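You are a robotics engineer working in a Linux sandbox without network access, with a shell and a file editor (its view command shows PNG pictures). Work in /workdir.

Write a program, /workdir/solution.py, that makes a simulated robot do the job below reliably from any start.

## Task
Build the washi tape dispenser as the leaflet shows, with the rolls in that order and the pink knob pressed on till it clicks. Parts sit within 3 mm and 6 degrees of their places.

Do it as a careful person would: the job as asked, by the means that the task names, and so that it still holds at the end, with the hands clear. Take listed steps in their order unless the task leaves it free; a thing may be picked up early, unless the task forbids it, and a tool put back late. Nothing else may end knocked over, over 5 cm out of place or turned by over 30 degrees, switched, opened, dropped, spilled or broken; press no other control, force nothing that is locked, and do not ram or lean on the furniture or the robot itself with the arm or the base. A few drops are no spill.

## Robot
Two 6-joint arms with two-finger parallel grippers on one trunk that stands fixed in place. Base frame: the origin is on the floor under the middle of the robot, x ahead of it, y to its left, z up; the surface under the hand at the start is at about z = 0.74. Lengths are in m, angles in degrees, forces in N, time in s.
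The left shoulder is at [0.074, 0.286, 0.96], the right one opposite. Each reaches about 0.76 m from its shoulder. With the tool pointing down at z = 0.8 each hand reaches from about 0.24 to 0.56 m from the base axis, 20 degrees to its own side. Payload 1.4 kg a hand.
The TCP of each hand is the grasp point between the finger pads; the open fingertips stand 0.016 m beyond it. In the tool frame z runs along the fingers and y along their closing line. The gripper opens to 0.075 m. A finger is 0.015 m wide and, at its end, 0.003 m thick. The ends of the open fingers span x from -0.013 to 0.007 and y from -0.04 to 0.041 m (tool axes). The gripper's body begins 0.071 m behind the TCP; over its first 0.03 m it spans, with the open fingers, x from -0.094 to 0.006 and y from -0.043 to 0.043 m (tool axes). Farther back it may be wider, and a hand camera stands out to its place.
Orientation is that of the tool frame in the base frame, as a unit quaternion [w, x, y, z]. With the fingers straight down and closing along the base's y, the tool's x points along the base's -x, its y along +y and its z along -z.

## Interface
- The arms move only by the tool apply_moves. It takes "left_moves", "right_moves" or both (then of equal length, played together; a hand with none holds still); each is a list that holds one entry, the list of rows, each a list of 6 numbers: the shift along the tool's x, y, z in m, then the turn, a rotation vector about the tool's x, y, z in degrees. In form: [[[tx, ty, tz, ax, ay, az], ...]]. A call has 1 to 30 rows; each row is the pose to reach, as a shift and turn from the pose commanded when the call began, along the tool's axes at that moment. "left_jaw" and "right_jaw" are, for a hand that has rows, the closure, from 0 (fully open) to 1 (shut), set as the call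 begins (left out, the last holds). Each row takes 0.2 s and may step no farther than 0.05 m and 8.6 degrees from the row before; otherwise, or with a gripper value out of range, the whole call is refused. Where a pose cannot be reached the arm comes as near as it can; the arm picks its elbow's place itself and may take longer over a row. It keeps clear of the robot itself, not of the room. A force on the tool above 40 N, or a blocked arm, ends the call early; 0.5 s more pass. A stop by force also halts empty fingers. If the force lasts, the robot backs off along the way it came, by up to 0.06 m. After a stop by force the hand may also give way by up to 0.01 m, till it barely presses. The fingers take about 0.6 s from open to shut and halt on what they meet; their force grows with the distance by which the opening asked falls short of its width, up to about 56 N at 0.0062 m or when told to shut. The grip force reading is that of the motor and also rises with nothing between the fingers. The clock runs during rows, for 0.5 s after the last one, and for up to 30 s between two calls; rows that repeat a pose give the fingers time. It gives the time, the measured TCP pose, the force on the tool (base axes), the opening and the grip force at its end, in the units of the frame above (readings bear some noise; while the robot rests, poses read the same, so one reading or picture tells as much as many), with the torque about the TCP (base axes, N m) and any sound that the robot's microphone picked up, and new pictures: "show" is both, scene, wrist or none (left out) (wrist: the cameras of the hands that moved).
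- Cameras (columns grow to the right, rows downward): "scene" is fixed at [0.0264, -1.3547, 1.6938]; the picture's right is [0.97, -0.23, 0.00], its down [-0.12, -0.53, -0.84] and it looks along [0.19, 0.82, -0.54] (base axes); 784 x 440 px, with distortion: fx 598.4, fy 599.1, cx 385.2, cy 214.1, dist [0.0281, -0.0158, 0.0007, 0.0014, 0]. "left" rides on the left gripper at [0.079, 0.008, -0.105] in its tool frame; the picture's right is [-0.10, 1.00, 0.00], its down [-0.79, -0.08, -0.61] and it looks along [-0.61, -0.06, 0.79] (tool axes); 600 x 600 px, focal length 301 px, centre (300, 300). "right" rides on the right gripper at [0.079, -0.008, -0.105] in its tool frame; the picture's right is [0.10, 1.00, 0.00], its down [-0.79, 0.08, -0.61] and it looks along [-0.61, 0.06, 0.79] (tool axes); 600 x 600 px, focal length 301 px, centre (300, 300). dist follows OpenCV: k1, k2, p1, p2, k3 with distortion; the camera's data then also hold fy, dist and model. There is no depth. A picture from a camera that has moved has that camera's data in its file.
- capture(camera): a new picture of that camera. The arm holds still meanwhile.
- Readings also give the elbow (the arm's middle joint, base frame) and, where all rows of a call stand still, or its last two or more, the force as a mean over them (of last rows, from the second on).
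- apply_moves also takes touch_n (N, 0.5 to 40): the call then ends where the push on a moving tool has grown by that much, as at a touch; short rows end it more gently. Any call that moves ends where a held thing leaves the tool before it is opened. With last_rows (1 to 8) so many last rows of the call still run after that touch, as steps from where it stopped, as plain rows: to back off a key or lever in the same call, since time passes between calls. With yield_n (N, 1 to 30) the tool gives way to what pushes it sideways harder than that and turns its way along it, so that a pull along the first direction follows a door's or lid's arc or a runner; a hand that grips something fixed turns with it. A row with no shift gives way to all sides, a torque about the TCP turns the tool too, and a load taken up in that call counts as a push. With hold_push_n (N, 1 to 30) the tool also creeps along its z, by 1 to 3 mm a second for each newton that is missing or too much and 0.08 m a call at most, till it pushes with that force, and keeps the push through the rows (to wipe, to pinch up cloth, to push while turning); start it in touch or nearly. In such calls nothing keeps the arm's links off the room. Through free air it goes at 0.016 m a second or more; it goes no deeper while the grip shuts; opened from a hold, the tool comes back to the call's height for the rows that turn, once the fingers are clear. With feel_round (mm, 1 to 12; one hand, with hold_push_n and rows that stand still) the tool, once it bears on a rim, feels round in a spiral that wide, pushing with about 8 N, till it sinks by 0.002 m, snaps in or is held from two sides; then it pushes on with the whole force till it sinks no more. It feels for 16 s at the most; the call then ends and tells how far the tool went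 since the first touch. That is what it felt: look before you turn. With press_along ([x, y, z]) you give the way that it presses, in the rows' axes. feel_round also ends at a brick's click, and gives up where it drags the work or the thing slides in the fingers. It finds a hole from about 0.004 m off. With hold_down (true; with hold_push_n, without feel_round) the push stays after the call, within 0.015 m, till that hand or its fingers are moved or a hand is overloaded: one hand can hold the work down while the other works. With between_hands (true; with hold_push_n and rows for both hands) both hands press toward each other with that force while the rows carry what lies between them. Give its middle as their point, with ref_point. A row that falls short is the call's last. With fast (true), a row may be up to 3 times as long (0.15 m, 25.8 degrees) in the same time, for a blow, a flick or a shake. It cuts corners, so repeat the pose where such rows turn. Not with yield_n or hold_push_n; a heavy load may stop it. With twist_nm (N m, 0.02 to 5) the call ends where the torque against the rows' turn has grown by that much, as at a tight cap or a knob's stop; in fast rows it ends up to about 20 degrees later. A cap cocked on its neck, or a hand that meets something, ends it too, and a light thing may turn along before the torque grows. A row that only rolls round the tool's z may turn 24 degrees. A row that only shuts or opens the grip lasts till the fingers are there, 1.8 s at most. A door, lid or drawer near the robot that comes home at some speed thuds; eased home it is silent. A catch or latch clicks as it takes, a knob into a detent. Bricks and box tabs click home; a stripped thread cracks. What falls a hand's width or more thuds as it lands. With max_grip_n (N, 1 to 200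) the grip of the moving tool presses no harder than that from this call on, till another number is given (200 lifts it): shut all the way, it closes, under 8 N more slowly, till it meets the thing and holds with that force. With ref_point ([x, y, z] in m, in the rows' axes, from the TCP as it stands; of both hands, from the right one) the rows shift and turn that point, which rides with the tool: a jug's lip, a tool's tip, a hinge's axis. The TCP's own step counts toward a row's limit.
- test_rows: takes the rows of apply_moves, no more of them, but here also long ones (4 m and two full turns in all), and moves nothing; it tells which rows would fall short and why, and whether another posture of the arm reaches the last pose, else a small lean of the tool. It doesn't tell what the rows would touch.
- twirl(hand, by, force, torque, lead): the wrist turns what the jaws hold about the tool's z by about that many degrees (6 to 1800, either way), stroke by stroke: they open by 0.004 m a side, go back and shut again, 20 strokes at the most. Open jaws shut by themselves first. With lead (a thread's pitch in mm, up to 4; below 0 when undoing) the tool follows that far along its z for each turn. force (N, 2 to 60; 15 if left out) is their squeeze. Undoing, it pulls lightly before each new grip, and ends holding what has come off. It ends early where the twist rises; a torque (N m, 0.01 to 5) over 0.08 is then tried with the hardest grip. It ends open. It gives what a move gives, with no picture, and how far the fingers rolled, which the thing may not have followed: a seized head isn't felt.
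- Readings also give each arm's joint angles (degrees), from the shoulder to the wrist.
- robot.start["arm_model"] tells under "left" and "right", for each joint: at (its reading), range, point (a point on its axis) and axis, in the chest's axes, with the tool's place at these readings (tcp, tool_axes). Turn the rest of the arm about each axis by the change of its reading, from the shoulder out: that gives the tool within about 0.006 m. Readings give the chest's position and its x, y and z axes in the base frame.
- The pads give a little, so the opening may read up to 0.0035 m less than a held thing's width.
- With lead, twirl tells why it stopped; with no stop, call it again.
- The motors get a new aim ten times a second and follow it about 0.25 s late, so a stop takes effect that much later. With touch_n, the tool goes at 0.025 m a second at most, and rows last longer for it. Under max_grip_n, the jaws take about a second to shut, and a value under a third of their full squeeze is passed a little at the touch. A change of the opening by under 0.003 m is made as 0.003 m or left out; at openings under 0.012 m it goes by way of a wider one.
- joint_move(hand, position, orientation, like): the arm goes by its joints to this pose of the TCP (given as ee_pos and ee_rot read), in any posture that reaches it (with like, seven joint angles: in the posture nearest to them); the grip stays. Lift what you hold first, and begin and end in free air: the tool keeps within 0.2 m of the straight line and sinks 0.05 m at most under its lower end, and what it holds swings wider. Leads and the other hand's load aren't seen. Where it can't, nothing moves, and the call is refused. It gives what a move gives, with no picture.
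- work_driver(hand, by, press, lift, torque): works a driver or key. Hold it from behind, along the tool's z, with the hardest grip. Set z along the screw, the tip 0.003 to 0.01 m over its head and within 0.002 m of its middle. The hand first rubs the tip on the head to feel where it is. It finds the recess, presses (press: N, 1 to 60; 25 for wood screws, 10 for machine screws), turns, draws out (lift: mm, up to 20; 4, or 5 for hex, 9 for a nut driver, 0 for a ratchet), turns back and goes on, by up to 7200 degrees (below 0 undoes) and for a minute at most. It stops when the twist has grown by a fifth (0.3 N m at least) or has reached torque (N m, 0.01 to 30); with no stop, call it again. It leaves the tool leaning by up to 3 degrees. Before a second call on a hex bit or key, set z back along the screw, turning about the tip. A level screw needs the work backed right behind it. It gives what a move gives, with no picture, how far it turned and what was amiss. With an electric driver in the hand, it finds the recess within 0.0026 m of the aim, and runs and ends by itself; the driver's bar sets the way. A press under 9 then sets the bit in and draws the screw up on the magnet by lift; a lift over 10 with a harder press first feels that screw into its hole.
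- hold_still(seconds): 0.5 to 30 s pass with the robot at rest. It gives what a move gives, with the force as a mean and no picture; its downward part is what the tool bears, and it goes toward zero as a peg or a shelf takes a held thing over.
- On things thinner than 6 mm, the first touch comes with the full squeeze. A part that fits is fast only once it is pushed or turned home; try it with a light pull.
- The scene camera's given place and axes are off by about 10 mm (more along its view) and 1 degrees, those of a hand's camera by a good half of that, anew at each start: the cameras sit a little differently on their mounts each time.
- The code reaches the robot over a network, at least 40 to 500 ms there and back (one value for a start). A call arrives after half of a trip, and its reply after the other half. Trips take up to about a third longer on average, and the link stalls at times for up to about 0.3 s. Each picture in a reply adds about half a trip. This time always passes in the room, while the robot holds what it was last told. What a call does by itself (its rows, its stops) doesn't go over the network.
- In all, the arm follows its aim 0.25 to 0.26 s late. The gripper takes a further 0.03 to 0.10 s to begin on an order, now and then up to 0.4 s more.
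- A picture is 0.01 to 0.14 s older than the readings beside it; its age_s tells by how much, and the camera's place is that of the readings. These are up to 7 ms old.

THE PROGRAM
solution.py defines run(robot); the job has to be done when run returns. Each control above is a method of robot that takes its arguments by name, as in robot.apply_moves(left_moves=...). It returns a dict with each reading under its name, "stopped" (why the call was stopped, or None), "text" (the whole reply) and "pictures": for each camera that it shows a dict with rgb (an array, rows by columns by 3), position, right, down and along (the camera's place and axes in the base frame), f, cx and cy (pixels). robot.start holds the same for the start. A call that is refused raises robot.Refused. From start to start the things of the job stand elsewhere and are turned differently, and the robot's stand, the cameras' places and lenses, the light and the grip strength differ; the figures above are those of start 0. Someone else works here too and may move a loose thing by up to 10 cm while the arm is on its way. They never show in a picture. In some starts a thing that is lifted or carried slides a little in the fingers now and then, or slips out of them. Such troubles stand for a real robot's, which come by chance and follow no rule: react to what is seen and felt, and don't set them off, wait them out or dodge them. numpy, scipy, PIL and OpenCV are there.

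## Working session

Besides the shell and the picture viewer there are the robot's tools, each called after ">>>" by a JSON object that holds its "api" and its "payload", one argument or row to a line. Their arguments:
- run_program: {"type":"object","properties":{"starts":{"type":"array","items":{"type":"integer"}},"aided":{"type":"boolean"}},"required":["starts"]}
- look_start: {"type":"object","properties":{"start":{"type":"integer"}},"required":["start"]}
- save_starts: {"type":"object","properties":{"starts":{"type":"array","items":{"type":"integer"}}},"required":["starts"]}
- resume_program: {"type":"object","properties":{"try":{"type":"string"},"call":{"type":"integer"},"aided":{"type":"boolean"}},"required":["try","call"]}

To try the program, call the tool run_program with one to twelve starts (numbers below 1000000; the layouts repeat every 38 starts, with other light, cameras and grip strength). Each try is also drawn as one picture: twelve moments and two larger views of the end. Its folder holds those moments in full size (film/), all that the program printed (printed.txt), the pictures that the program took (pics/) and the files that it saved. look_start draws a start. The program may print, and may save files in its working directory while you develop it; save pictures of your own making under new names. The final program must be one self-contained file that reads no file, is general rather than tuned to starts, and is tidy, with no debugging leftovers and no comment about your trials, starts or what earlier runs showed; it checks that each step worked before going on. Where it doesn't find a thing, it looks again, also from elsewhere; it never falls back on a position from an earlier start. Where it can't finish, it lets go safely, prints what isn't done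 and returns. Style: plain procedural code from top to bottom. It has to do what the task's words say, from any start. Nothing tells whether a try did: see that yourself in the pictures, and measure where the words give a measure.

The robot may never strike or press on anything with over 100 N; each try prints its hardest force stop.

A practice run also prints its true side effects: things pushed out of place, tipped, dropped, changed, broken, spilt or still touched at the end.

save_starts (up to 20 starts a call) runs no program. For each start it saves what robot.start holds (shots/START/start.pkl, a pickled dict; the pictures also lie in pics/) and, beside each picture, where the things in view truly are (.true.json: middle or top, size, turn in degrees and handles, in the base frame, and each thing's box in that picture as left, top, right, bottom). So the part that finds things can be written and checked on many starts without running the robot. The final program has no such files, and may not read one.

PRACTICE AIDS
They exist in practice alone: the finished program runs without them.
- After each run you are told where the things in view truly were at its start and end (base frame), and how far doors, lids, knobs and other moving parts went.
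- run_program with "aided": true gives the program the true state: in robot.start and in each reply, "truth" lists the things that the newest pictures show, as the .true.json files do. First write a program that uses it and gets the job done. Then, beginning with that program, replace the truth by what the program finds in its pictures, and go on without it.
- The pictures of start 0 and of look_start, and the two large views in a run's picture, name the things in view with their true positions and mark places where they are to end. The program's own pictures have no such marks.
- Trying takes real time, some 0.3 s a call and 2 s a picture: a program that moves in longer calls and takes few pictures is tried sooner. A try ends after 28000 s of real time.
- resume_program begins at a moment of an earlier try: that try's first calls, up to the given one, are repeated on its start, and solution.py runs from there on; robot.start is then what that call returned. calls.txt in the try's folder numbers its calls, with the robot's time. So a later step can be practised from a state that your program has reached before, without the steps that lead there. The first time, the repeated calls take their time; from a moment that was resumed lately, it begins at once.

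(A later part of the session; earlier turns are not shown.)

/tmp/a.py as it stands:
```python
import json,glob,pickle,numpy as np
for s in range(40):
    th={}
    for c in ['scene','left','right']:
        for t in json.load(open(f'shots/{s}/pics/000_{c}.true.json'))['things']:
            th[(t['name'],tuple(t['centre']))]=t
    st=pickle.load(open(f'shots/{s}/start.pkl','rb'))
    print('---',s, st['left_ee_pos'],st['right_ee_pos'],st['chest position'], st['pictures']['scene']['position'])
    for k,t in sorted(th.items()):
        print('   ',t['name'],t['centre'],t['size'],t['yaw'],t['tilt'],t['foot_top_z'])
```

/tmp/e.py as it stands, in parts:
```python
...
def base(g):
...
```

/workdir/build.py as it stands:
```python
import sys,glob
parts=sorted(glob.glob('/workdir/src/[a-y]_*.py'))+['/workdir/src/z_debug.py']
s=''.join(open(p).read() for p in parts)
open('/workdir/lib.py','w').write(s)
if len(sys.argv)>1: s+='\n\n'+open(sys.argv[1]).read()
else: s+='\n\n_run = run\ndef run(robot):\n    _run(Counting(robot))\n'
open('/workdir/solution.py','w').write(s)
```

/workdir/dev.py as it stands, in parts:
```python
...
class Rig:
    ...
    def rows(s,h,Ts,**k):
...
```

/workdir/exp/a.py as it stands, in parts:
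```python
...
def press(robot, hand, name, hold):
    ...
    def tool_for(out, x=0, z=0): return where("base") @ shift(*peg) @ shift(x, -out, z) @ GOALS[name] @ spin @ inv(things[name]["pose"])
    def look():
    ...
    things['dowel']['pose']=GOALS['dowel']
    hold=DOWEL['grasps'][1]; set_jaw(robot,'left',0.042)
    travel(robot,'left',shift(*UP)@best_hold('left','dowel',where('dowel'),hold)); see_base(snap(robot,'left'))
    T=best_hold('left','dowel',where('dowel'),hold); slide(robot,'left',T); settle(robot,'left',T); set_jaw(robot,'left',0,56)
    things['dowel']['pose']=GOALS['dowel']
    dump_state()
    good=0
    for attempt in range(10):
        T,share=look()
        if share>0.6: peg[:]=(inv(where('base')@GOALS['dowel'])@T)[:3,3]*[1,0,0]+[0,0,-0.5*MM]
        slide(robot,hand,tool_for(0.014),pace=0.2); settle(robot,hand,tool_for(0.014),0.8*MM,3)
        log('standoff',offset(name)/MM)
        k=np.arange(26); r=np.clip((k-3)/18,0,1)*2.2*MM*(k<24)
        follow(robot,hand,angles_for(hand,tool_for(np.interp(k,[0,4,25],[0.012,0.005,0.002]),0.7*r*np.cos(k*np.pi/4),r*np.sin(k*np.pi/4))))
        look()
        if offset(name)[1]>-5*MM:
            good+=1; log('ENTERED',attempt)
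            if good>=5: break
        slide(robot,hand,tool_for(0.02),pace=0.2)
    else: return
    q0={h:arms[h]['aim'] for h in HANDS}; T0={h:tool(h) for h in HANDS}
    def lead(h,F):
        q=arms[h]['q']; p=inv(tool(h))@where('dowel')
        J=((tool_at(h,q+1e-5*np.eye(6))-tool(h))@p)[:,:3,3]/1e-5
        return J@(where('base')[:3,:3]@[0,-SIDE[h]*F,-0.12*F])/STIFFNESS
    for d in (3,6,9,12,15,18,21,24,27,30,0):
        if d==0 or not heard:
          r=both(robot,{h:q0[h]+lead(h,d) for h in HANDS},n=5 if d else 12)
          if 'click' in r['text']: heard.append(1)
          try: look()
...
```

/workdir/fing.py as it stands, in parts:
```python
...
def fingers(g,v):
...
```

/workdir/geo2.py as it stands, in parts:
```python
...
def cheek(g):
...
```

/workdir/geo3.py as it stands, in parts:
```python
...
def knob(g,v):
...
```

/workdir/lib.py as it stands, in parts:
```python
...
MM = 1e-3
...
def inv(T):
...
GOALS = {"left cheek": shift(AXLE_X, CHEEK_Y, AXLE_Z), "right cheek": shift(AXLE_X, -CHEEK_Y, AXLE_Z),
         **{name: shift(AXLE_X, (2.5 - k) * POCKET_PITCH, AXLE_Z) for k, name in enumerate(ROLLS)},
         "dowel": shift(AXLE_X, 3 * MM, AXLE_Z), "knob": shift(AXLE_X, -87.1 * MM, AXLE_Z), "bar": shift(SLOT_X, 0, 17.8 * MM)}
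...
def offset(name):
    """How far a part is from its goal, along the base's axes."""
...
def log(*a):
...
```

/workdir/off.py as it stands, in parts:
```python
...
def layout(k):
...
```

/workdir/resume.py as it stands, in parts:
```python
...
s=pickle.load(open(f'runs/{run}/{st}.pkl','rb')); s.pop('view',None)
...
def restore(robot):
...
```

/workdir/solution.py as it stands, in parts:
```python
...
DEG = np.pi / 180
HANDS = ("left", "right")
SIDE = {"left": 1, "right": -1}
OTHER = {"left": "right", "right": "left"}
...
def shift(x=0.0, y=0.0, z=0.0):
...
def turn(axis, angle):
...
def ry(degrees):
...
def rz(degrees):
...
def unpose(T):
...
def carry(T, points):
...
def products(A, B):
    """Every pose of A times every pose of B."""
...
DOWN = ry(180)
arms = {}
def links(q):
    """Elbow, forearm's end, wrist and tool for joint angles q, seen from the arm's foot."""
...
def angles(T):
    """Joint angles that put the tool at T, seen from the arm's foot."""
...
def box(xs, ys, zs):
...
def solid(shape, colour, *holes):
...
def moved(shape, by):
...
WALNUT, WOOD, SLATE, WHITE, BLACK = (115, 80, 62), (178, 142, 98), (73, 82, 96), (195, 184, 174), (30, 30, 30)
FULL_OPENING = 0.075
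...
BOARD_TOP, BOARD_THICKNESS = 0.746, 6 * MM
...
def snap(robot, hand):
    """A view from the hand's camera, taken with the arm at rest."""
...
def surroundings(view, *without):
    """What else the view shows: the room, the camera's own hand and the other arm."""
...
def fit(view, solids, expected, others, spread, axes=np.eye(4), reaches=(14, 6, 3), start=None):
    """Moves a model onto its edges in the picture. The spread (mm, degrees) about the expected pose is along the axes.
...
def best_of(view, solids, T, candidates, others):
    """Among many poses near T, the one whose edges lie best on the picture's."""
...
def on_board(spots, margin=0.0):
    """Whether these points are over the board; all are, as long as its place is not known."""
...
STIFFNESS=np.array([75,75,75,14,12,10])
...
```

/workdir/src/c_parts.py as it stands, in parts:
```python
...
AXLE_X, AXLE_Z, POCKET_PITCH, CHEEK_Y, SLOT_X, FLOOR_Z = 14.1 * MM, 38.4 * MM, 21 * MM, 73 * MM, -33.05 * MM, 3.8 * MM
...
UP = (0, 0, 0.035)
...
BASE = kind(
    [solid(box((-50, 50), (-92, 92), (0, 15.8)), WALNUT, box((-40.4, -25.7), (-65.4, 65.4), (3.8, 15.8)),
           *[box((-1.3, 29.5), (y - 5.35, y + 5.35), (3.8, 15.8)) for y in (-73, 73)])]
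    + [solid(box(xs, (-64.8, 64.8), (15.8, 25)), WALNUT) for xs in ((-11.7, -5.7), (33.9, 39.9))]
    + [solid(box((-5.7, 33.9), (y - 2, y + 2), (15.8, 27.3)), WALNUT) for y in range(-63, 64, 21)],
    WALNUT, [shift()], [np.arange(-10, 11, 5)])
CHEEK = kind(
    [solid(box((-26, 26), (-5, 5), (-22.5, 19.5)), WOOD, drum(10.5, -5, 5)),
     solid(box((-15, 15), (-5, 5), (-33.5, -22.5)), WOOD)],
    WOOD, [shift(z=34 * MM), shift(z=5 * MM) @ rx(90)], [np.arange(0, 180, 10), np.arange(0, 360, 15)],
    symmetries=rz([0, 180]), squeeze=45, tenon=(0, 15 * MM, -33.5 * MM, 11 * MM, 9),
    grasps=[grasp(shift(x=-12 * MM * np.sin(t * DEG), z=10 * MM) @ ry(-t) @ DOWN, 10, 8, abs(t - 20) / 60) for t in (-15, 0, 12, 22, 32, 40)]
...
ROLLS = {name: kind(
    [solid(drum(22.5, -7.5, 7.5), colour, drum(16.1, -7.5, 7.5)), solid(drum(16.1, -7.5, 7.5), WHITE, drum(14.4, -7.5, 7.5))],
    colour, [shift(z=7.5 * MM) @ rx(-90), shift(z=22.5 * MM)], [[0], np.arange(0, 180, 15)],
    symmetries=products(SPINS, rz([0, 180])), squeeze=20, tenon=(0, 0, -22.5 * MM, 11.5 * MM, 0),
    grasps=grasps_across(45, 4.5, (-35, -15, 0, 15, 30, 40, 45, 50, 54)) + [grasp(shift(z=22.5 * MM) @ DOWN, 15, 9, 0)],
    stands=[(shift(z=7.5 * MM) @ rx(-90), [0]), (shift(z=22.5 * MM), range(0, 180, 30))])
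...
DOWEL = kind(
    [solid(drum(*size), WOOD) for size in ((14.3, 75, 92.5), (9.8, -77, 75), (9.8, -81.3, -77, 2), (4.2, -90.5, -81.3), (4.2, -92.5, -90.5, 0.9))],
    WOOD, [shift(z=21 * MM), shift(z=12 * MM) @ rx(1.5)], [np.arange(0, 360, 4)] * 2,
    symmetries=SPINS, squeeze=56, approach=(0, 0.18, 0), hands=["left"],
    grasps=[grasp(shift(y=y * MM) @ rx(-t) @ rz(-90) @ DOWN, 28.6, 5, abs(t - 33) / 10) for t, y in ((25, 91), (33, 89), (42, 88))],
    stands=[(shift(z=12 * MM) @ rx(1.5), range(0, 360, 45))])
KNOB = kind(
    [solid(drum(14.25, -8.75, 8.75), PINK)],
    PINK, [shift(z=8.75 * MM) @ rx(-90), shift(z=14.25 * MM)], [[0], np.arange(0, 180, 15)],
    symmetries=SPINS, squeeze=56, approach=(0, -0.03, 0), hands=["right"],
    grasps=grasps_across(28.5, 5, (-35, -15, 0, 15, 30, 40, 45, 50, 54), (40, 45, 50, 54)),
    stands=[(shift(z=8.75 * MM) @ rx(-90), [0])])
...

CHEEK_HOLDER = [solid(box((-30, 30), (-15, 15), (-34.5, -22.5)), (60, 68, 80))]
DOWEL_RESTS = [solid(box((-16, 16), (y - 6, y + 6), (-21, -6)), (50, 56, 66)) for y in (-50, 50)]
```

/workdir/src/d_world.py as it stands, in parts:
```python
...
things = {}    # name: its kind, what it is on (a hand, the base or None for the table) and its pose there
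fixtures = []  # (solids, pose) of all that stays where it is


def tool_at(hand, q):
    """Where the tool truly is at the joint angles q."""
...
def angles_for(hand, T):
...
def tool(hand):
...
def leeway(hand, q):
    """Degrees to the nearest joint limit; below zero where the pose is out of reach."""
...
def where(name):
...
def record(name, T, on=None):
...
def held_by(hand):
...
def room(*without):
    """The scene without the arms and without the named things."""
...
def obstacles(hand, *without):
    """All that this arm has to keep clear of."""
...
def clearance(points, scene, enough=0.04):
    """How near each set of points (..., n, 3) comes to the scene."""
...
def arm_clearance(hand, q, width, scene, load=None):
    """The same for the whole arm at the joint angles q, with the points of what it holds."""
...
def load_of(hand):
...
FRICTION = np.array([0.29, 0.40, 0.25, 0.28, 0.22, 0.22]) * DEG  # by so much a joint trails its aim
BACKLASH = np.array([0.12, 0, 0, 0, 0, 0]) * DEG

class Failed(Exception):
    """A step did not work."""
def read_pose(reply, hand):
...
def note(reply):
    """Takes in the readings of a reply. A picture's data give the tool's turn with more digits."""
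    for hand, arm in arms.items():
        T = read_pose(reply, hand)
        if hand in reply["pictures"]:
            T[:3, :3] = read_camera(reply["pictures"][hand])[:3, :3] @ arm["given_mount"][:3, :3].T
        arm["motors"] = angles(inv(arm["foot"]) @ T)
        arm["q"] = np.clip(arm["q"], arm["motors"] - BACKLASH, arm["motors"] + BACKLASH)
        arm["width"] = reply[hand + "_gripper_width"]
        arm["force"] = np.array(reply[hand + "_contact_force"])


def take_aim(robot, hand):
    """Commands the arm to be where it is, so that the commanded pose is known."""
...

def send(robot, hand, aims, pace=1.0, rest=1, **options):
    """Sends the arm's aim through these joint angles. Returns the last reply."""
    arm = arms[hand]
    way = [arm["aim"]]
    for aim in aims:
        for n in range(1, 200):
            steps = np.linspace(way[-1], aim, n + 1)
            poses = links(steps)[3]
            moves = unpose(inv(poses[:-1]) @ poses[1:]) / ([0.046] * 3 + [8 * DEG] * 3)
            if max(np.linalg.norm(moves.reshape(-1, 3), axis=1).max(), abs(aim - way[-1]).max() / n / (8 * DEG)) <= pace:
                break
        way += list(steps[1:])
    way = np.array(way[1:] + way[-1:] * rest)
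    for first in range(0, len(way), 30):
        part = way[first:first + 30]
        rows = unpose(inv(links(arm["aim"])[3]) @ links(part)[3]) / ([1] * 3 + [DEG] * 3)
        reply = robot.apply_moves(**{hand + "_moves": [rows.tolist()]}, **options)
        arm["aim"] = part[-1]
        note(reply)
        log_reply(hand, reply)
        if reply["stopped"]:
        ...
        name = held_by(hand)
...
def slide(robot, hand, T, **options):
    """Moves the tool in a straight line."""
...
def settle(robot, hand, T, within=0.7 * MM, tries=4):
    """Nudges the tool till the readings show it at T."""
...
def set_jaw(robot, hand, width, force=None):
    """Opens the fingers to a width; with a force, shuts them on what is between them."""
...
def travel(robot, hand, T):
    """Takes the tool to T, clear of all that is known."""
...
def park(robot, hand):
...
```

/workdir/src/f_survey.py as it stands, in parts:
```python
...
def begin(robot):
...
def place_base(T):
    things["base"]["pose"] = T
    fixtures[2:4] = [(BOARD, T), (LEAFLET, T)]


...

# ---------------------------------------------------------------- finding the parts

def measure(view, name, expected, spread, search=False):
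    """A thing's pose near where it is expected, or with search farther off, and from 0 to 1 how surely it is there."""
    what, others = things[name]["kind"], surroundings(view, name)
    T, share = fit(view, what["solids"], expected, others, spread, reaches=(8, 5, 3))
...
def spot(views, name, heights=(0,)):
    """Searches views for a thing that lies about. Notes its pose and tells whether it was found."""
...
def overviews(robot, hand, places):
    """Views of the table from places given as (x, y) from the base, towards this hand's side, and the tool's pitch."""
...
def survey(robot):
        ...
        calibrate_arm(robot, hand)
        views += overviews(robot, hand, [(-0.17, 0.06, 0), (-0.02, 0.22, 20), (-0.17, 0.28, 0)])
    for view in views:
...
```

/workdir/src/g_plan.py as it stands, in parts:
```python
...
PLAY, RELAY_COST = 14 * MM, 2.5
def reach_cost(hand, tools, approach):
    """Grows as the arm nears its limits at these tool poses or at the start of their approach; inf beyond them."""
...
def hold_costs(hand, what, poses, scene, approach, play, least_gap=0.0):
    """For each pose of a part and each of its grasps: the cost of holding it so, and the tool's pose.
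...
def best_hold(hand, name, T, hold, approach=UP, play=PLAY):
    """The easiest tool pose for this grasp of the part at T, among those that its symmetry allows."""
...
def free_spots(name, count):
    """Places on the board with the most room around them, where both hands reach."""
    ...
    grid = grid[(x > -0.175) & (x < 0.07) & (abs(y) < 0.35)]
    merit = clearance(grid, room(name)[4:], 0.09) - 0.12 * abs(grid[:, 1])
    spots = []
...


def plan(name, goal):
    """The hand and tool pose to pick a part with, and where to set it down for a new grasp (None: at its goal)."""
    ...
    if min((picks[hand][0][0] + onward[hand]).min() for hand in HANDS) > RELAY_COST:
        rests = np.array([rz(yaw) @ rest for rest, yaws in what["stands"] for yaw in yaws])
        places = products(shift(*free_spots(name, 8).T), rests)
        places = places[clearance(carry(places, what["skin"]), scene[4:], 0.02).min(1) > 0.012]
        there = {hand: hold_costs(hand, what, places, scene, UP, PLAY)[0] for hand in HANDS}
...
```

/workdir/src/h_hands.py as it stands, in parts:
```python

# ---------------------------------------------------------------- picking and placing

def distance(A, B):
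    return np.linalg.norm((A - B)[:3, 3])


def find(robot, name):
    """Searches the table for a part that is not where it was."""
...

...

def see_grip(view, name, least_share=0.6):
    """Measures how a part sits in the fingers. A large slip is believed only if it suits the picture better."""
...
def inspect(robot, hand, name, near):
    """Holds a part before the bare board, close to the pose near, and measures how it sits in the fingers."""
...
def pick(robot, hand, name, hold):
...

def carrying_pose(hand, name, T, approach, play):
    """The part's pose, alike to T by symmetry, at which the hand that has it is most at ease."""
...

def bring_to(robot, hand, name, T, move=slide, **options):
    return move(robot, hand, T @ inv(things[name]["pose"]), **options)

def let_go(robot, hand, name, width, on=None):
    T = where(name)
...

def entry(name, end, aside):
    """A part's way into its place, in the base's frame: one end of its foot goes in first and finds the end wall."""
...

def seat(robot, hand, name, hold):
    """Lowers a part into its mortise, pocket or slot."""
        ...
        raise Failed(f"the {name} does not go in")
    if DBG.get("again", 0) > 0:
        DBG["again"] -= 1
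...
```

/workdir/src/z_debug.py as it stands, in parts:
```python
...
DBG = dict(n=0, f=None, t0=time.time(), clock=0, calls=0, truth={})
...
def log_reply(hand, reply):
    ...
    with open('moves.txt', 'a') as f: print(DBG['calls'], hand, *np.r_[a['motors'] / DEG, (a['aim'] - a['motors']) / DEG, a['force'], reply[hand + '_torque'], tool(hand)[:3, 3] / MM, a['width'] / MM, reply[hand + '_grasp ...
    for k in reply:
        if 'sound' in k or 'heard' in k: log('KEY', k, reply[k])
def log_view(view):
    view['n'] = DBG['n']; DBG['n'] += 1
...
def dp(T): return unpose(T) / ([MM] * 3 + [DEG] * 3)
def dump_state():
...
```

```bash
cd /workdir && python3 - <<'E'
p='exp/a.py'; s=open(p).read()
old=s[s.index("    good=0\n"):s.index("    q0={h:")]
new='''    good=0
    T,share=look()
    if share>0.5: peg[:]=(inv(where('base')@GOALS['dowel'])@T)[:3,3]*[1,0,0]
    for attempt in range(20):
        slide(robot,hand,tool_for(0.012),pace=0.3); settle(robot,hand,tool_for(0.012),0.7*MM,3)
        a=offset(name)/MM
        slide(robot,hand,tool_for(0.002),pace=0.05)
        log('peck',a,offset(name)/MM)
        if offset(name)[1]>-5*MM:
            good+=1; log('ENTERED',attempt)
            if good>=4 or attempt>10: break
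    else: return
    look()
'''
open(p,'w').write(s.replace(old,new))
E
python3 resume.py 019_start0 state170 exp/a.py
```

```text
calls None
```

>>> {"api": "resume_program", "payload": {
  "try": "019_start0",
  "call": 227
}}

```text
start 0: the program ran to its end; ended at 717 s after 117 calls; force stops 0; side effects: none; picture: runs/026_start0/film.png
truly, at the start (base frame, m): dispenser cheek middle [0.29, 0.2, 0.773], turned -90.0 degrees; dispenser cheek middle [0.29, -0.14, 0.773], turned -90.0 degrees; patterned roll middle [0.322, -0.294, 0.753], turned 170.0 degrees; patterned roll middle [0.538, 0.149, 0.753], turned 106.0 degrees; patterned roll middle [0.514, -0.215, 0.753], turned -54.0 degrees; patterned roll middle [0.483, 0.283, 0.753], turned -63.0 degrees; patterned roll middle [0.497, -0.133, 0.753], turned -130.0 degrees; patterned roll middle [0.325, 0.295, 0.753], turned 110.0 degrees; dowel middle [0.263, 0.031, 0.767], turned 0.0 degrees; tear bar middle [0.382, 0.202, 0.762], turned 88.0 degrees; end knob middle [0.208, 0.025, 0.753], turned 154.0 degrees; taping board middle [0.38, 0.03, 0.751], turned -90.0 degrees; dispenser base middle [0.426, 0.03, 0.76], turned -90.0 degrees; tape dispenser leaflet middle [0.699, -0.06, 0.873], turned -86.0 degrees
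truly, at the end (base frame, m): dispenser cheek middle [0.441, 0.103, 0.777], turned -90.0 degrees; dispenser cheek middle [0.441, -0.043, 0.777], turned -90.0 degrees; patterned roll middle [0.44, 0.083, 0.784], turned -1.0 degrees; patterned roll middle [0.441, 0.062, 0.784], turned 0.0 degrees; patterned roll middle [0.455, -0.261, 0.753], turned -53.0 degrees; patterned roll middle [0.44, 0.019, 0.784], turned 0.0 degrees; patterned roll middle [0.497, -0.133, 0.753], turned -130.0 degrees; dowel middle [0.441, 0.035, 0.783], turned 0.0 degrees; tear bar middle [0.382, 0.202, 0.762], turned 89.0 degrees; end knob middle [0.441, -0.057, 0.783], turned 180.0 degrees; dispenser base middle [0.426, 0.03, 0.76], turned -90.0 degrees; taping board middle [0.38, 0.03, 0.751], turned -90.0 degrees; tape dispenser leaflet middle [0.699, -0.06, 0.873], turned -86.0 degrees
```

```bash
cd /workdir && sed -n '/STATE 6/,$p' runs/026_start0/log.txt | grep -v " base \|grip\|VIEW" | cut -c1-200 | head -70
```

```text
[63 618s 132r] STATE 63
[64 619s 134r] peg 0.63 [ 0.29 -1.45 -0.02] knob [  1.   -23.05  -3.32] [0.25 0.07 0.11] [-0.4 -0.2 -0.4]
[69 628s 150r] peck [ -0.17 -13.56  -1.81] [ 1.13 -2.79  0.6 ]
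[69 628s 150r] ENTERED 0
[72 633s 158r] peck [  0.32 -12.44  -0.45] [ 0.95 -2.18 -0.1 ]
[72 633s 158r] ENTERED 1
[75 639s 167r] peck [  0.03 -12.01   0.28] [ 1.22 -7.08 -0.78]
[80 647s 183r] peck [ -0.48 -11.44  -0.73] [ 0.4  -8.37 -1.41]
[84 654s 193r] peck [  0.24 -12.52  -0.3 ] [ 1.5  -1.56  0.33]
[84 654s 193r] ENTERED 4
[87 660s 203r] peck [ -0.08 -12.19   0.2 ] [ 1.96 -7.66 -1.06]
[90 665s 212r] peck [  0.45 -12.21   0.16] [ 1.81 -2.15 -0.  ]
[90 665s 212r] ENTERED 6
[91 666s 214r] peg 0.0 [ 0. -0.  0.] knob [ 1.49 -2.87 -0.46] [-0.54 -0.55 -0.57] [ 1.1 -0.3  0.4]
[93 670s 220r] peg 0.0 [0. 0. 0.] knob [ 1.62 -1.68  0.67] [-0.24 -0.89 -0.71] [ 0.  -2.7 -0.4]
[93 670s 220r] push 3 [-0.6  3.8  1.2] [ 0.  -2.7 -0.4] [array([ 0.01, -0.92, -0.14]), array([-0.01,  1.91,  1.28])]
[95 674s 226r] peg 0.0 [ 0. -0.  0.] knob [ 1.6  -1.57  0.46] [-0.29 -0.63 -0.66] [-0.3 -6.4 -0.1]
[95 674s 226r] push 6 [-1.1  6.6  2.9] [-0.3 -6.4 -0.1] [array([-0.06, -2.1 ,  0.25]), array([-0.36,  2.37,  1.08])]
[97 678s 233r] peg 0.0 [ 0. -0.  0.] knob [ 1.4  -1.38  0.04] [-0.22 -0.41 -0.6 ] [-0.7 -8.6  0.6]
[97 678s 233r] push 9 [0.  9.2 2.2] [-0.7 -8.6  0.6] [array([-0.11, -3.16,  0.52]), array([-0.53,  3.22,  0.96])]
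[99 682s 239r] peg 0.0 [0. 0. 0.] knob [ 0.97 -1.37 -0.11] [-0.16 -0.4  -0.4 ] [  1.5 -10.9  -1.6]
[99 682s 239r] push 12 [-0.9  9.3  1.4] [  1.5 -10.9  -1.6] [array([-0.07, -4.05,  0.59]), array([-0.46,  4.24,  1.05])]
[101 686s 244r] peg 0.0 [ 0. -0.  0.] knob [ 0.56 -1.16 -0.88] [-0.42 -0.41 -0.34] [  1.8 -13.    0.4]
[101 686s 244r] push 15 [ 0.3 12.6  2.4] [  1.8 -13.    0.4] [array([-0.34, -5.02,  1.08]), array([-0.7 ,  4.98,  0.74])]
[103 689s 249r] peg 0.0 [-0.  0.  0.] knob [ 0.54 -1.14 -0.86] [-0.32 -0.28 -0.17] [  1.7 -16.    0.7]
[103 689s 249r] push 18 [ 0.  16.3  2.7] [  1.7 -16.    0.7] [array([-0.01, -5.8 ,  1.06]), array([-1.05,  5.39,  0.44])]
[104 692s 253r] TEXT left ['heard: snap']
[104 692s 253r] KEY heard snap
[104 692s 253r] TEXT right ['heard: snap']
[104 692s 253r] KEY heard snap
[105 693s 255r] peg 0.0 [0. 0. 0.] knob [ 0.01 -0.17 -0.89] [-0.16 -0.41 -0.2 ] [  0.1 -17.9   1.1]
[105 693s 255r] push 21 [-0.2 18.1  3.8] [  0.1 -17.9   1.1] [array([-0.27, -6.68,  1.54]), array([-1.56,  7.09,  1.02])]
[107 697s 262r] peg 0.0 [-0.  0.  0.] knob [-0.13 -0.19 -0.8 ] [-0.19 -0.46  0.21] [  0.7 -21.5   1.5]
[107 697s 262r] push 24 [ 0.2 21.   3.6] [  0.7 -21.5   1.5] [array([-0.02, -7.66,  2.11]), array([-1.77,  7.9 ,  1.02])]
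[109 701s 268r] peg 0.0 [0. 0. 0.] knob [-0.49  0.   -1.01] [-0.03 -0.13  0.49] [ -0.5 -22.9   1.4]
[109 701s 268r] push 27 [-0.5 22.4  4. ] [ -0.5 -22.9   1.4] [array([-0.02, -8.42,  2.13]), array([-2.12,  8.57,  1.61])]
[111 705s 276r] peg 0.0 [ 0. -0.  0.] knob [-0.8   0.27 -1.25] [-0.14 -0.15  0.28] [  0.  -25.4   0.6]
[111 705s 276r] push 30 [ 0.2 24.5  4.6] [  0.  -25.4   0.6] [array([-0.12, -9.41,  2.29]), array([-2.23,  9.66,  1.29])]
[113 710s 285r] peg 0.0 [0. 0. 0.] knob [-0.25 -5.46 -1.79] [0.02 0.   0.11] [-0.2  0.1 -0.2]
[113 710s 285r] push 0 [-0.3 -0.8  0.7] [-0.2  0.1 -0.2] [array([-0.04,  0.29, -0.37]), array([-0.72,  2.9 ,  0.57])]
[117 716s 290r] STATE 117
```

```bash
cd /workdir && tail -22 runs/026_start0/log.txt | cut -c1-200; grep VIEW runs/026_start0/log.txt | tail -14 | tr '\n' ' '; python3 show.py 026_start0 3 2 23r:180,230,420,470 24r:180,230,420,470 27r:180,230,420,470 27:180,230,420,470 28:180,230,420,470 29r:180,230,420,470; cat runs/022_start0/printed.txt | head
```

```text
[107 697s 262r] grip knob 0.91 [ 0.05 -0.02 -0.1  -0.1  -0.3   0.12]
[107 697s 262r] peg 0.0 [-0.  0.  0.] knob [-0.13 -0.19 -0.8 ] [-0.19 -0.46  0.21] [  0.7 -21.5   1.5]
[107 697s 262r] push 24 [ 0.2 21.   3.6] [  0.7 -21.5   1.5] [array([-0.02, -7.66,  2.11]), array([-1.77,  7.9 ,  1.02])]
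[109 701s 268r] VIEW 26 right
[109 701s 268r] base 0.82 [-0.37  0.56  0.62  0.1  -0.01  0.05]
[109 701s 268r] grip knob 0.91 [-0.2  -0.06  0.35  0.01 -0.17 -0.01]
[109 701s 268r] peg 0.0 [0. 0. 0.] knob [-0.49  0.   -1.01] [-0.03 -0.13  0.49] [ -0.5 -22.9   1.4]
[109 701s 268r] push 27 [-0.5 22.4  4. ] [ -0.5 -22.9   1.4] [array([-0.02, -8.42,  2.13]), array([-2.12,  8.57,  1.61])]
[111 705s 276r] VIEW 27 right
[111 705s 276r] base 0.83 [ 0.14  0.82 -0.15  0.   -0.03  0.05]
[111 705s 276r] grip knob 0.88 [-0.09  0.02  0.07  0.03  0.25 -0.04]
[111 705s 276r] grip wide knob 0.89 [ 0.09  0.04 -0.29  0.04  0.31 -0.05]
[111 705s 276r] peg 0.0 [ 0. -0.  0.] knob [-0.8   0.27 -1.25] [-0.14 -0.15  0.28] [  0.  -25.4   0.6]
[111 705s 276r] push 30 [ 0.2 24.5  4.6] [  0.  -25.4   0.6] [array([-0.12, -9.41,  2.29]), array([-2.23,  9.66,  1.29])]
[113 710s 285r] VIEW 28 right
[113 710s 285r] base 0.63 [ 2.   -1.31 -1.12 -0.54 -0.21 -0.6 ]
[113 710s 285r] grip knob 0.81 [-0.04 -0.02  0.01  0.01  0.17 -0.01]
[113 710s 285r] grip wide knob 0.81 [-0.04 -0.02  0.01  0.01  0.21 -0.01]
[113 710s 285r] peg 0.0 [0. 0. 0.] knob [-0.25 -5.46 -1.79] [0.02 0.   0.11] [-0.2  0.1 -0.2]
[113 710s 285r] push 0 [-0.3 -0.8  0.7] [-0.2  0.1 -0.2] [array([-0.04,  0.29, -0.37]), array([-0.72,  2.9 ,  0.57])]
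[117 716s 290r] VIEW 29 right
[117 716s 290r] STATE 117
[64 619s 134r] VIEW 16 right [91 666s 214r] VIEW 17 right [93 670s 220r] VIEW 18 right [95 674s 226r] VIEW 19 right [97 678s 233r] VIEW 20 right [99 682s 239r] VIEW 21 right [101 686s 244r] VIEW 22 right [103 689s 249r] VIEW 23 right [105 693s 255r] VIEW 24 right [107 697s 262r] VIEW 25 right [109 701s 268r] VIEW 26 right [111 705s 276r] VIEW 27 right [113 710s 285r] VIEW 28 right [117 716s 290r] VIEW 29 right 
```

View /workdir/v/m.jpg

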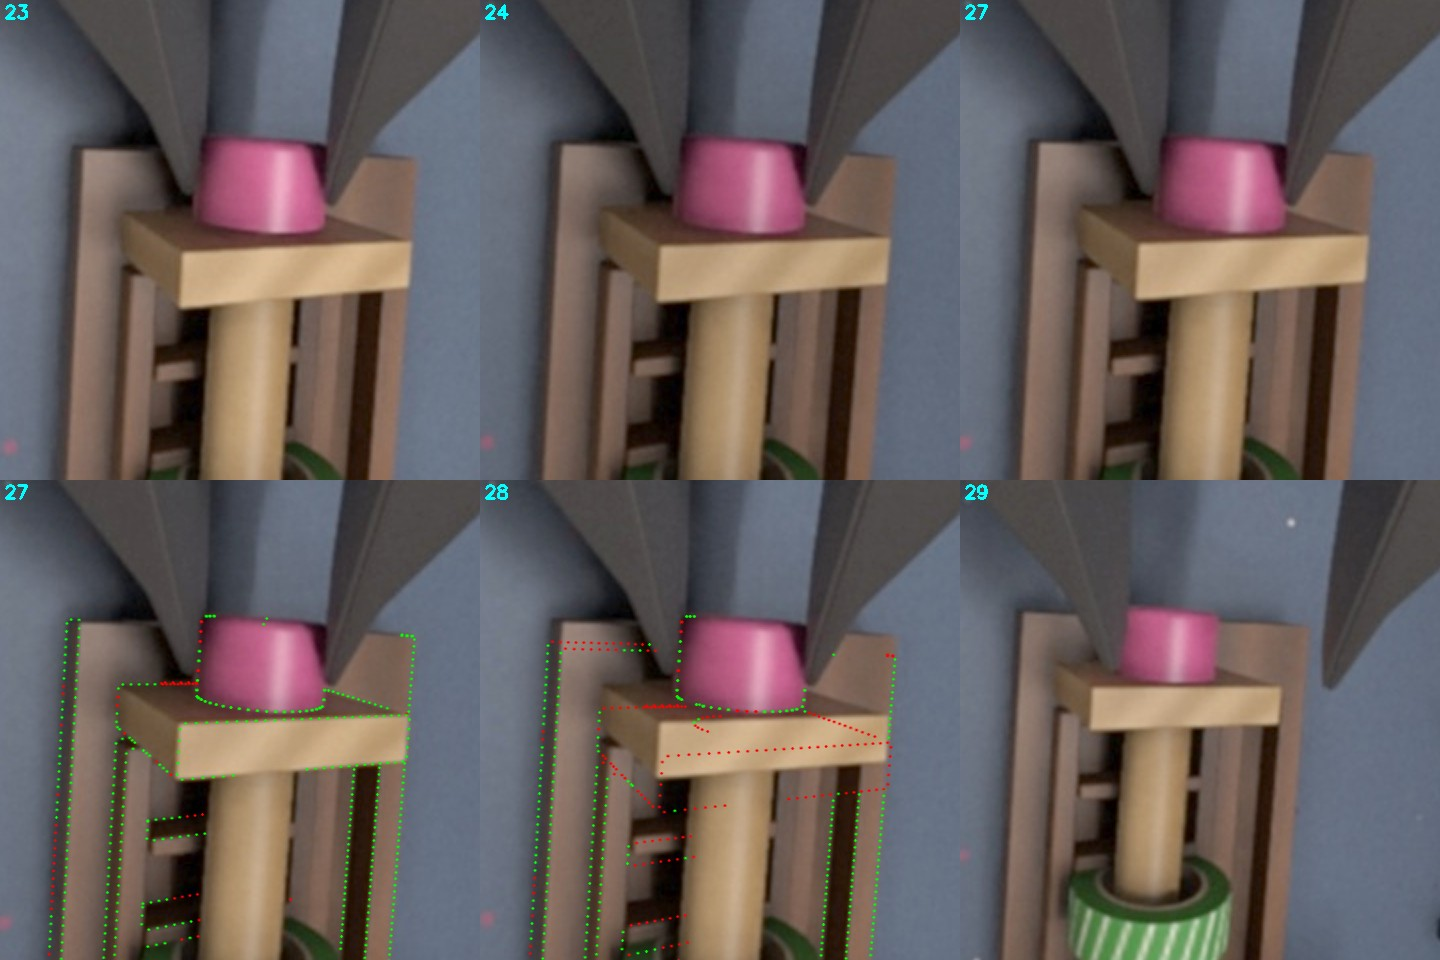

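```bash
cd /workdir && cp -r src old/src_$(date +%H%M) && python3 - <<'E'
def sub(p,a,b,new):
    s=open(p).read(); i=s.index(a); j=s.index(b,i) if b else len(s)
    open(p,'w').write(s[:i]+new+s[j:])
def rep(p,a,new):
    s=open(p).read(); assert s.count(a)==1,(p,a,s.count(a)); open(p,'w').write(s.replace(a,new))

rep('src/c_parts.py','''CHEEK_HOLDER =''','''AXLE_WAY = [solid(box((-12, 40), (-150, 310), (20, 80)), BLACK)]
CHEEK_HOLDER =''')

rep('src/d_world.py','''fixtures = []  # (solids, pose) of all that stays where it is
''','''fixtures = []  # (solids, pose) of all that stays where it is
sounds = []    # what the microphone has picked up
''')
rep('src/d_world.py','''    for hand, arm in arms.items():
        T = read_pose(reply, hand)''','''    sounds.append(str(reply.get("heard", "")))
    for hand, arm in arms.items():
        T = read_pose(reply, hand)''')
rep('src/d_world.py','''BACKLASH =''','''STIFFNESS = np.array([75, 75, 75, 14, 12, 10])  # N m per radian
BACKLASH =''')
rep('src/d_world.py','''def send(robot''','''def rows_to(hand, aims):
    """The rows that take the arm's aim to these joint angles."""
    return [(unpose(inv(links(arms[hand]["aim"])[3]) @ links(aims)[3]) / ([1] * 3 + [DEG] * 3)).tolist()]


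def send(robot''')
rep('src/d_world.py','''        rows = unpose(inv(links(arm["aim"])[3]) @ links(part)[3]) / ([1] * 3 + [DEG] * 3)
        reply = robot.apply_moves(**{hand + "_moves": [rows.tolist()]}, **options)
''','''        reply = robot.apply_moves(**{hand + "_moves": rows_to(hand, part)}, **options)
''')

rep('src/g_plan.py','''room(name)[4:], 0.09)''','''room(name)[4:] + [(AXLE_WAY, shift(z=-0.02) @ where("base"))], 0.09)''')
rep('src/g_plan.py','''def plan(name, goal):''','''def resting_places(name):
    """Poses on the board at which a part may be set down."""
    what, scene = things[name]["kind"], room(name)[4:] + [(AXLE_WAY, where("base"))]
    rests = np.array([rz(yaw) @ rest for rest, yaws in what["stands"] for yaw in yaws])
    places = products(shift(*free_spots(name, 8).T), rests)
    points = carry(places, what["skin"])
    return places[(clearance(points, scene, 0.02).min(1) > 0.012) & on_board(points.reshape(-1, 3)).reshape(len(places), -1).all(1)]


def plan(name, goal):''')
sub('src/g_plan.py','''        rests = np.array([rz(yaw) @ rest for rest, yaws in what["stands"] for yaw in yaws])
        places = products(shift(*free_spots(name, 8).T), rests)
        places = places[''','        there =','''        places = resting_places(name)
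''')

H='src/h_hands.py'
sub(H,'def find(robot','def see_grip','''def close_views(robot, hand, point, count):
    """Views of a point from unlike sides, each with the point clear of the fingers."""
    turns = products(rz(np.arange(-80, 81, 20)), ry(-np.arange(-30, 61, 10)) @ DOWN)
    tools = shift(*point) @ products(turns, shift(z=[-0.13, -0.2]))
    q = angles_for(hand, tools)
    able = (leeway(hand, q) > 4) & (tools[:, 2, 3] > BOARD_TOP + 0.11)
    if able.any():
        able[able] = arm_clearance(hand, q[able], arms[hand]["width"], obstacles(hand), load_of(hand)) > 0.02
    tools, cost = tools[able], (0.3 * reach_cost(hand, tools, UP) + 3 * tools[:, 2, 2] + 8 * distance(tools, shift(*point)))[able]
    for _ in range(count if able.any() else 0):
        target = tools[cost.argmin()]
        cost = cost + 3 * np.exp(-distance(tools @ arms[hand]["mount"], target @ arms[hand]["mount"]) / 0.08)
        travel(robot, hand, target)
        yield snap(robot, hand)


def nearest_hands(point):
    return sorted(HANDS, key=lambda hand: (held_by(hand) is not None, -SIDE[hand] * (point[1] - where("base")[1, 3])))


def find(robot, name):
    """Searches for a part that is not where it was, first near that place."""
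    last = np.r_[things[name]["last"][:2], BOARD_TOP]
    for hand in nearest_hands(last):
        park(robot, OTHER[hand])
        set_jaw(robot, hand, FULL_OPENING)
        if any(spot([view], name) for view in close_views(robot, hand, last, 2)) or spot(overviews(robot, hand, OVERVIEWS), name):
            return
    raise Failed(f"the {name} is not in sight")


def assembly():
    """The names and solids of the base and of the cheeks in it."""
    cheeks = [name for name in ("left cheek", "right cheek") if things[name]["on"] == "base"]
    return ["base"] + cheeks, BASE["solids"] + [moved(body, GOALS[name][:3, 3]) for name in cheeks for body in CHEEK["solids"]]


def see_base(view):
    """Measures where the base stands, by its own edges and those of the cheeks in it."""
    names, solids = assembly()
    others = surroundings(view, *names)
    T, share = fit(view, solids, where("base"), others, (3, 3, 2, 1, 1, 1.5), reaches=(10, 5, 3))
    log("base", share, dp(inv(where("base")) @ T))
    if share < 0.78:
        far, far_share = fit(view, solids, where("base"), others, (8, 8, 3, 1, 1, 4), reaches=(26, 18, 10, 5, 3))
        log("base wide", far_share, dp(inv(where("base")) @ far))
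        if far_share > share + 0.05:
            T, share = far, far_share
    things["base"]["seen"] = share > 0.55
    if not things["base"]["seen"]:
        raise Failed("the base is not where it was")
    record("base", T)


def find_base_again(robot):
    """Searches for the base around its last place."""
    names, solids = assembly()
    last, steps = where("base"), np.arange(-0.11, 0.111, 0.003)
    candidates = products(shift(*np.meshgrid(steps, steps)).reshape(-1, 4, 4) @ last, rz(np.arange(-30, 31, 3)))
    for hand in nearest_hands(last[:3, 3]):
        park(robot, OTHER[hand])
        for view in close_views(robot, hand, last[:3, 3], 3):
            record("base", last)
            record("base", best_of(view, solids, last, candidates, surroundings(view, *names)))
            try:
                return see_base(view)
            except Failed:
                record("base", last)
    raise Failed("the base is not in sight")


''')
rep(H,'return np.linalg.norm((A - B)[:3, 3])','return np.linalg.norm((A - B)[..., :3, 3], axis=-1)')
sub(H,'def carrying_pose','def bring_to','''def present_hold(hand):
    return dict(tool=inv(things[held_by(hand)]["pose"]), width=arms[hand]["width"])


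def carrying_pose(hand, name, T, approach, play):
    """The part's pose, alike to T by symmetry, at which the hand that has it is most at ease."""
    return best_hold(hand, name, T, present_hold(hand), approach, play) @ things[name]["pose"]


''')
sub(H,'def let_go','def entry','''def let_go(robot, hand, name, play, on=None):
    """Opens the fingers by some play and lifts the hand away."""
    record(name, where(name), on)
    set_jaw(robot, hand, things[name]["width"] + play)
    slide(robot, hand, shift(*UP) @ tool(hand))


def set_down(robot, hand, name, place):
    T = carrying_pose(hand, name, place, UP, PLAY)
    bring_to(robot, hand, name, shift(z=0.015) @ T, travel)
    see_grip(snap(robot, hand), name)
    bring_to(robot, hand, name, shift(z=-MM) @ T)
    log("set down", dp(inv(shift(*T[:3, 3])) @ where(name) @ inv(T) @ shift(*T[:3, 3])))
    let_go(robot, hand, name, PLAY)


def put_away(robot, hand):
    """Sets what the hand holds down on a free part of the board."""
    name = held_by(hand)
    places = resting_places(name)
    costs, _ = hold_costs(hand, dict(things[name]["kind"], grasps=[present_hold(hand)]), places, room(name), UP, PLAY)
    set_down(robot, hand, name, places[costs.argmin()])


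''')
rep(H,'def seat(robot, hand, name, hold):','def seat(robot, hand, name):')
sub(H,'    if DBG.get("again"',None,'''    let_go(robot, hand, name, 4 * MM if name in ROLLS else 11 * MM, "base")
    things[name]["pose"] = GOALS[name]
    view = snap(robot, hand)
    see_base(view)
    T, sureness = measure(view, name, where(name), (1, 1, 2, 3, 3, 3))
    log("seated", name, sureness, dp(inv(where(name)) @ T))


def axle_pose(out, x=0.0, z=0.0):
    """The dowel's pose in the base's frame, so far out of its place; its tip is off by x and z at the right cheek."""
    hole = shift(AXLE_X, CHEEK_Y, AXLE_Z)
    return hole @ turn(2, x / (2 * CHEEK_Y)) @ turn(0, -z / (2 * CHEEK_Y)) @ inv(hole) @ shift(y=out) @ GOALS["dowel"]


def thread(robot, hand, name):
    """Pushes the dowel through the cheeks and rolls. Where it sticks, it is drawn back and aimed a little aside."""
    goal = where("base") @ GOALS[name]
    spin = inv(goal) @ carrying_pose(hand, name, goal, DOWEL["approach"], 3 * MM)

    def tool_for(out, x=0.0, z=0.0):
        return where("base") @ (shift(x, 0, z) @ axle_pose(out) if out > 0.13 else axle_pose(out, x, z)) @ spin @ inv(things[name]["pose"])

    inspect(robot, hand, name, shift(z=0.02) @ where("base") @ axle_pose(0.18) @ spin)
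    travel(robot, hand, tool_for(0.18))
    view = snap(robot, hand)
    see_base(view)
    see_grip(view, name)
    slide(robot, hand, tool_for(0.175))
    for out in (0.16, 0.142, 0.11, 0.08, 0.05, 0.022, 0.012, -0.001):
        for x, z in SEARCH:
            slide(robot, hand, tool_for(out, x, z), pace=0.2)
            view = snap(robot, hand)
            see_base(view)
            if out > 0.15:
                see_grip(view, name)
            log("dowel at", out, dp(inv(where("base") @ GOALS[name] @ spin) @ where(name)), arms[hand]["force"])
            if offset(name)[1] < out + 3.5 * MM:
                break
            slide(robot, hand, tool_for(offset(name)[1] + 0.008), pace=0.2)
        else:
            slide(robot, hand, tool_for(0.18), pace=0.3)
            raise Failed("the dowel does not go through")
    let_go(robot, hand, name, 11 * MM, "base")
    things[name]["pose"] = GOALS[name]


def back_dowel(robot):
    """The left hand takes the dowel by its head, to bear the push on the knob."""
    costs, _ = hold_costs("left", DOWEL, where("dowel")[None], room("dowel"), UP, PLAY)
    hold = DOWEL["grasps"][np.argmin(costs[0] + [hold["cost"] for hold in DOWEL["grasps"]])]
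    set_jaw(robot, "left", hold["width"] + PLAY)
    travel(robot, "left", shift(*UP) @ best_hold("left", "dowel", where("dowel"), hold))
    see_base(snap(robot, "left"))
    target = best_hold("left", "dowel", where("dowel"), hold)
    slide(robot, "left", target)
    settle(robot, "left", target, MM)
    set_jaw(robot, "left", 0, DOWEL["squeeze"])
    if abs(arms["left"]["width"] - hold["width"]) > 4 * MM:
        raise Failed("the fingers missed the dowel's head")


def push_together(robot, rests, force):
    """From their aims at rest, both hands push toward each other along the dowel's axis."""
    moves = {}
    for hand, arm in arms.items():
        point = inv(tool(hand)) @ where("dowel")
        levers = ((tool_at(hand, arm["q"] + 1e-5 * np.eye(6)) - tool(hand)) @ point)[:, :3, 3] / 1e-5
        aim = rests[hand] + levers @ where("base")[:3, :3] @ [0, -SIDE[hand], -0.1] * force / STIFFNESS
        steps = int(abs(aim - arm["aim"]).max() / DEG) + 3
        moves[hand] = aim, steps
    steps = max(steps for _, steps in moves.values())
    share = np.minimum(np.arange(1, steps + 3) / steps, 1)[:30, None]
    reply = robot.apply_moves(**{hand + "_moves": rows_to(hand, arms[hand]["aim"] + share * (aim - arms[hand]["aim"])) for hand, (aim, _) in moves.items()})
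    note(reply)
    for hand, arm in arms.items():
        arm["aim"] = moves[hand][0]
        log_reply(hand, reply)
    if reply["stopped"]:
        raise Failed("stopped while pressing: " + reply["stopped"])


def press(robot, hand, name):
    """Feels the knob onto the dowel's peg with light touches, then presses it on till it clicks."""
    goal = where("base") @ GOALS[name]
    spin = inv(goal) @ carrying_pose(hand, name, goal, KNOB["approach"], 3 * MM)

    def tool_for(out, x=0.0, z=0.0):
        return where("base") @ shift(x, -out, z) @ GOALS[name] @ spin @ inv(things[name]["pose"])

    inspect(robot, hand, name, shift(0, -0.03, 0.02) @ goal @ spin)
    travel(robot, hand, tool_for(0.027))
    back_dowel(robot)
    backing = tool("left")
    for x, z in SEARCH * 2:
        if (x, z) == (0, 0):
            slide(robot, hand, tool_for(0.024), pace=0.3)
            view = snap(robot, hand)
            see_base(view)
            see_grip(view, name)
            peg, share = fit(view, DOWEL["solids"][2:], where("dowel"), surroundings(view, "dowel") + [(DOWEL["solids"][:2], where("dowel"))],
                             (1, 3, 0.3, 0.1, 0.1, 0.1), reaches=(8, 4, 3))
            aside = (inv(where("dowel")) @ peg)[0, 3] * (share > 0.45)
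            log("peg", share, dp(inv(where("dowel")) @ peg))
        slide(robot, hand, tool_for(0.0125, aside + x, z), pace=0.3)
        settle(robot, hand, tool_for(0.0125, aside + x, z), 0.7 * MM, 2)
        slide(robot, hand, tool_for(0.002, aside + x, z), pace=0.05)
        log("peck", x / MM, z / MM, offset(name) / MM, (tool("left") - backing)[1, 3] / MM)
        if offset(name)[1] - (tool("left") - backing)[1, 3] > -5.5 * MM:
            rests = {side: arms[side]["aim"] for side in HANDS}
            sounds.clear()
            for force in range(8, 37, 4):
                push_together(robot, rests, force)
                log("push", force, offset(name) / MM, arms["left"]["force"], arms["right"]["force"])
                if clicked():
                    break
            push_together(robot, rests, 0)
            break
    set_jaw(robot, "left", arms["left"]["width"] + PLAY)
    slide(robot, "left", shift(*UP) @ tool("left"))
    if not clicked():
        slide(robot, hand, shift(y=-0.025) @ tool(hand), pace=0.3)
        raise Failed("the knob does not click on")
    let_go(robot, hand, name, PLAY, "base")
    things[name]["pose"] = GOALS[name]


def clicked():
    return any("snap" in sound or "click" in sound for sound in sounds)


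# ---------------------------------------------------------------- the job

def lift_clear(robot, hand):
    """Raises a hand that is down among the things; empty fingers open a little first."""
    take_aim(robot, hand)
    if tool(hand)[2, 3] < BOARD_TOP + 0.09:
        if not held_by(hand):
            set_jaw(robot, hand, arms[hand]["width"] + 8 * MM)
        for way in (shift(*UP) @ tool(hand), tool(hand) @ shift(z=-0.035)):
            if leeway(hand, angles_for(hand, way)) > -2:
                return slide(robot, hand, way)


def recover(robot):
    """After a failed step: frees the hands and makes sure of the base."""
    for hand in HANDS:
        lift_clear(robot, hand)
    if not things["base"]["seen"]:
        find_base_again(robot)
    for hand in HANDS:
        if held_by(hand):
            park(robot, OTHER[hand])
            put_away(robot, hand)


def in_the_way():
    """The loose parts that stand where the dowel or the knob has to pass."""
    return [name for name, thing in things.items() if name in ("bar", "knob") and thing["on"] is None and thing["pose"] is not None
            and clearance(carry(where(name), thing["kind"]["skin"]), [(AXLE_WAY, where("base"))]).min() < 0]


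def advance(robot, name):
    """Takes a part to its place, or a step nearer to it."""
    part = (in_the_way() + [name])[0] if name == "dowel" else name
    if things[part]["pose"] is None:
        find(robot, part)
    hand, hold, stop = plan(part, where("base") @ GOALS[part])
    pick(robot, hand, part, hold)
    if stop is not None:
        set_down(robot, hand, part, stop)
    elif part != name:
        put_away(robot, hand)
    else:
        {"dowel": thread, "knob": press}.get(name, seat)(robot, hand, name)


def install(robot, name):
    upset = False
    for _ in range(12):
        try:
            if upset:
                recover(robot)
            upset = False
            advance(robot, name)
        except Failed as why:
            log("FAILED", why)
            upset, reason = True, why
        if things[name]["on"] == "base" and not upset:
            return dump_state()
    raise Failed(reason if upset else "too many tries")


def run(robot):
    begin(robot)
    try:
        survey(robot)
        dump_state()
        for name in GOALS:
            install(robot, name)
    except (Failed, robot.Refused) as why:
        log("GAVE UP", why)
        print(f"Stopped, as {why}. Not in place:", ", ".join(name for name in GOALS if things[name]["on"] != "base"))
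    for hand in HANDS:
        try:
            lift_clear(robot, hand)
            park(robot, hand)
        except Failed as why:
            log("FAILED", why)
''')
rep(H,'''# ---------------------------------------------------------------- picking and placing
''','''# ---------------------------------------------------------------- picking and placing

SEARCH = [(x * MM, z * MM) for x, z in ((0, 0), (0, 0.5), (0, -0.5), (0, 1.5), (0, 0), (1, 0), (-1, 0), (0, -1.5), (0, 0), (1, 1), (-1, 1), (0, 2.5), (0, -2.5))]

''')
rep('src/f_survey.py','[(-0.17, 0.06, 0), (-0.02, 0.22, 20), (-0.17, 0.28, 0)]','OVERVIEWS')
rep('src/f_survey.py','''# ---------------------------------------------------------------- finding the parts
''','''# ---------------------------------------------------------------- finding the parts

OVERVIEWS = [(-0.17, 0.06, 0), (-0.02, 0.22, 20), (-0.17, 0.28, 0)]

''')
rep('src/f_survey.py','''    things["base"]["pose"] = T
''','''    things["base"].update(pose=T, seen=True)
''')
rep('src/z_debug.py','''    for k in reply:
        if 'sound' in k or 'heard' in k: log('KEY', k, reply[k])
''','')
E
cat >> build.py <<'E'
E
python3 build.py && python3 -c "
exec(open('off.py').read())
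for k in range(38):
    layout(k)
    w=in_the_way()
    if w: print(k,w,dp(inv(where('base'))@where(w[0])))
layout(0); print(len(resting_places('dowel')),len(resting_places('bar')),len(resting_places('knob')))
"; python3 -m pyflakes solution.py 2>&1 | head
```

```text
3 ['bar'] [   9. -173.   14.    0.    0.  -10.]
20 ['bar'] [  -8. -172.   14.    0.    0.  -57.]
32 ['bar'] [ 15. 127.  14.   0.   0.  79.]
35 ['bar'] [ 49. 117.  14.   0.   0.  95.]
11 100 8
python3.13: No module named pyflakes
```

```bash
cd /workdir && cat > exp/a.py <<'E'
def run(robot):
    robot=restore(robot)
    for hand in HANDS: take_aim(robot,hand)
    things['base']['seen']=True
    things['yellow'].update(on=None,pose=None,last=np.array([.43,-.23,.8]))
    things['dowel']['pose']=shift(.255,.033,.7665)
    find(robot,'yellow')
    for name in ["dowel","knob","bar"]:
        try: install(robot,name)
        except Failed as e: log("GAVE UP",name,e); return
    things['base']['pose']=shift(.05,-.06)@things['base']['pose']@rz(12)
    t=time.time(); find_base_again(robot); log(time.time()-t, dp(where('base')))
E
python3 resume.py 019_start0 state170 exp/a.py
```

```text
calls None
```

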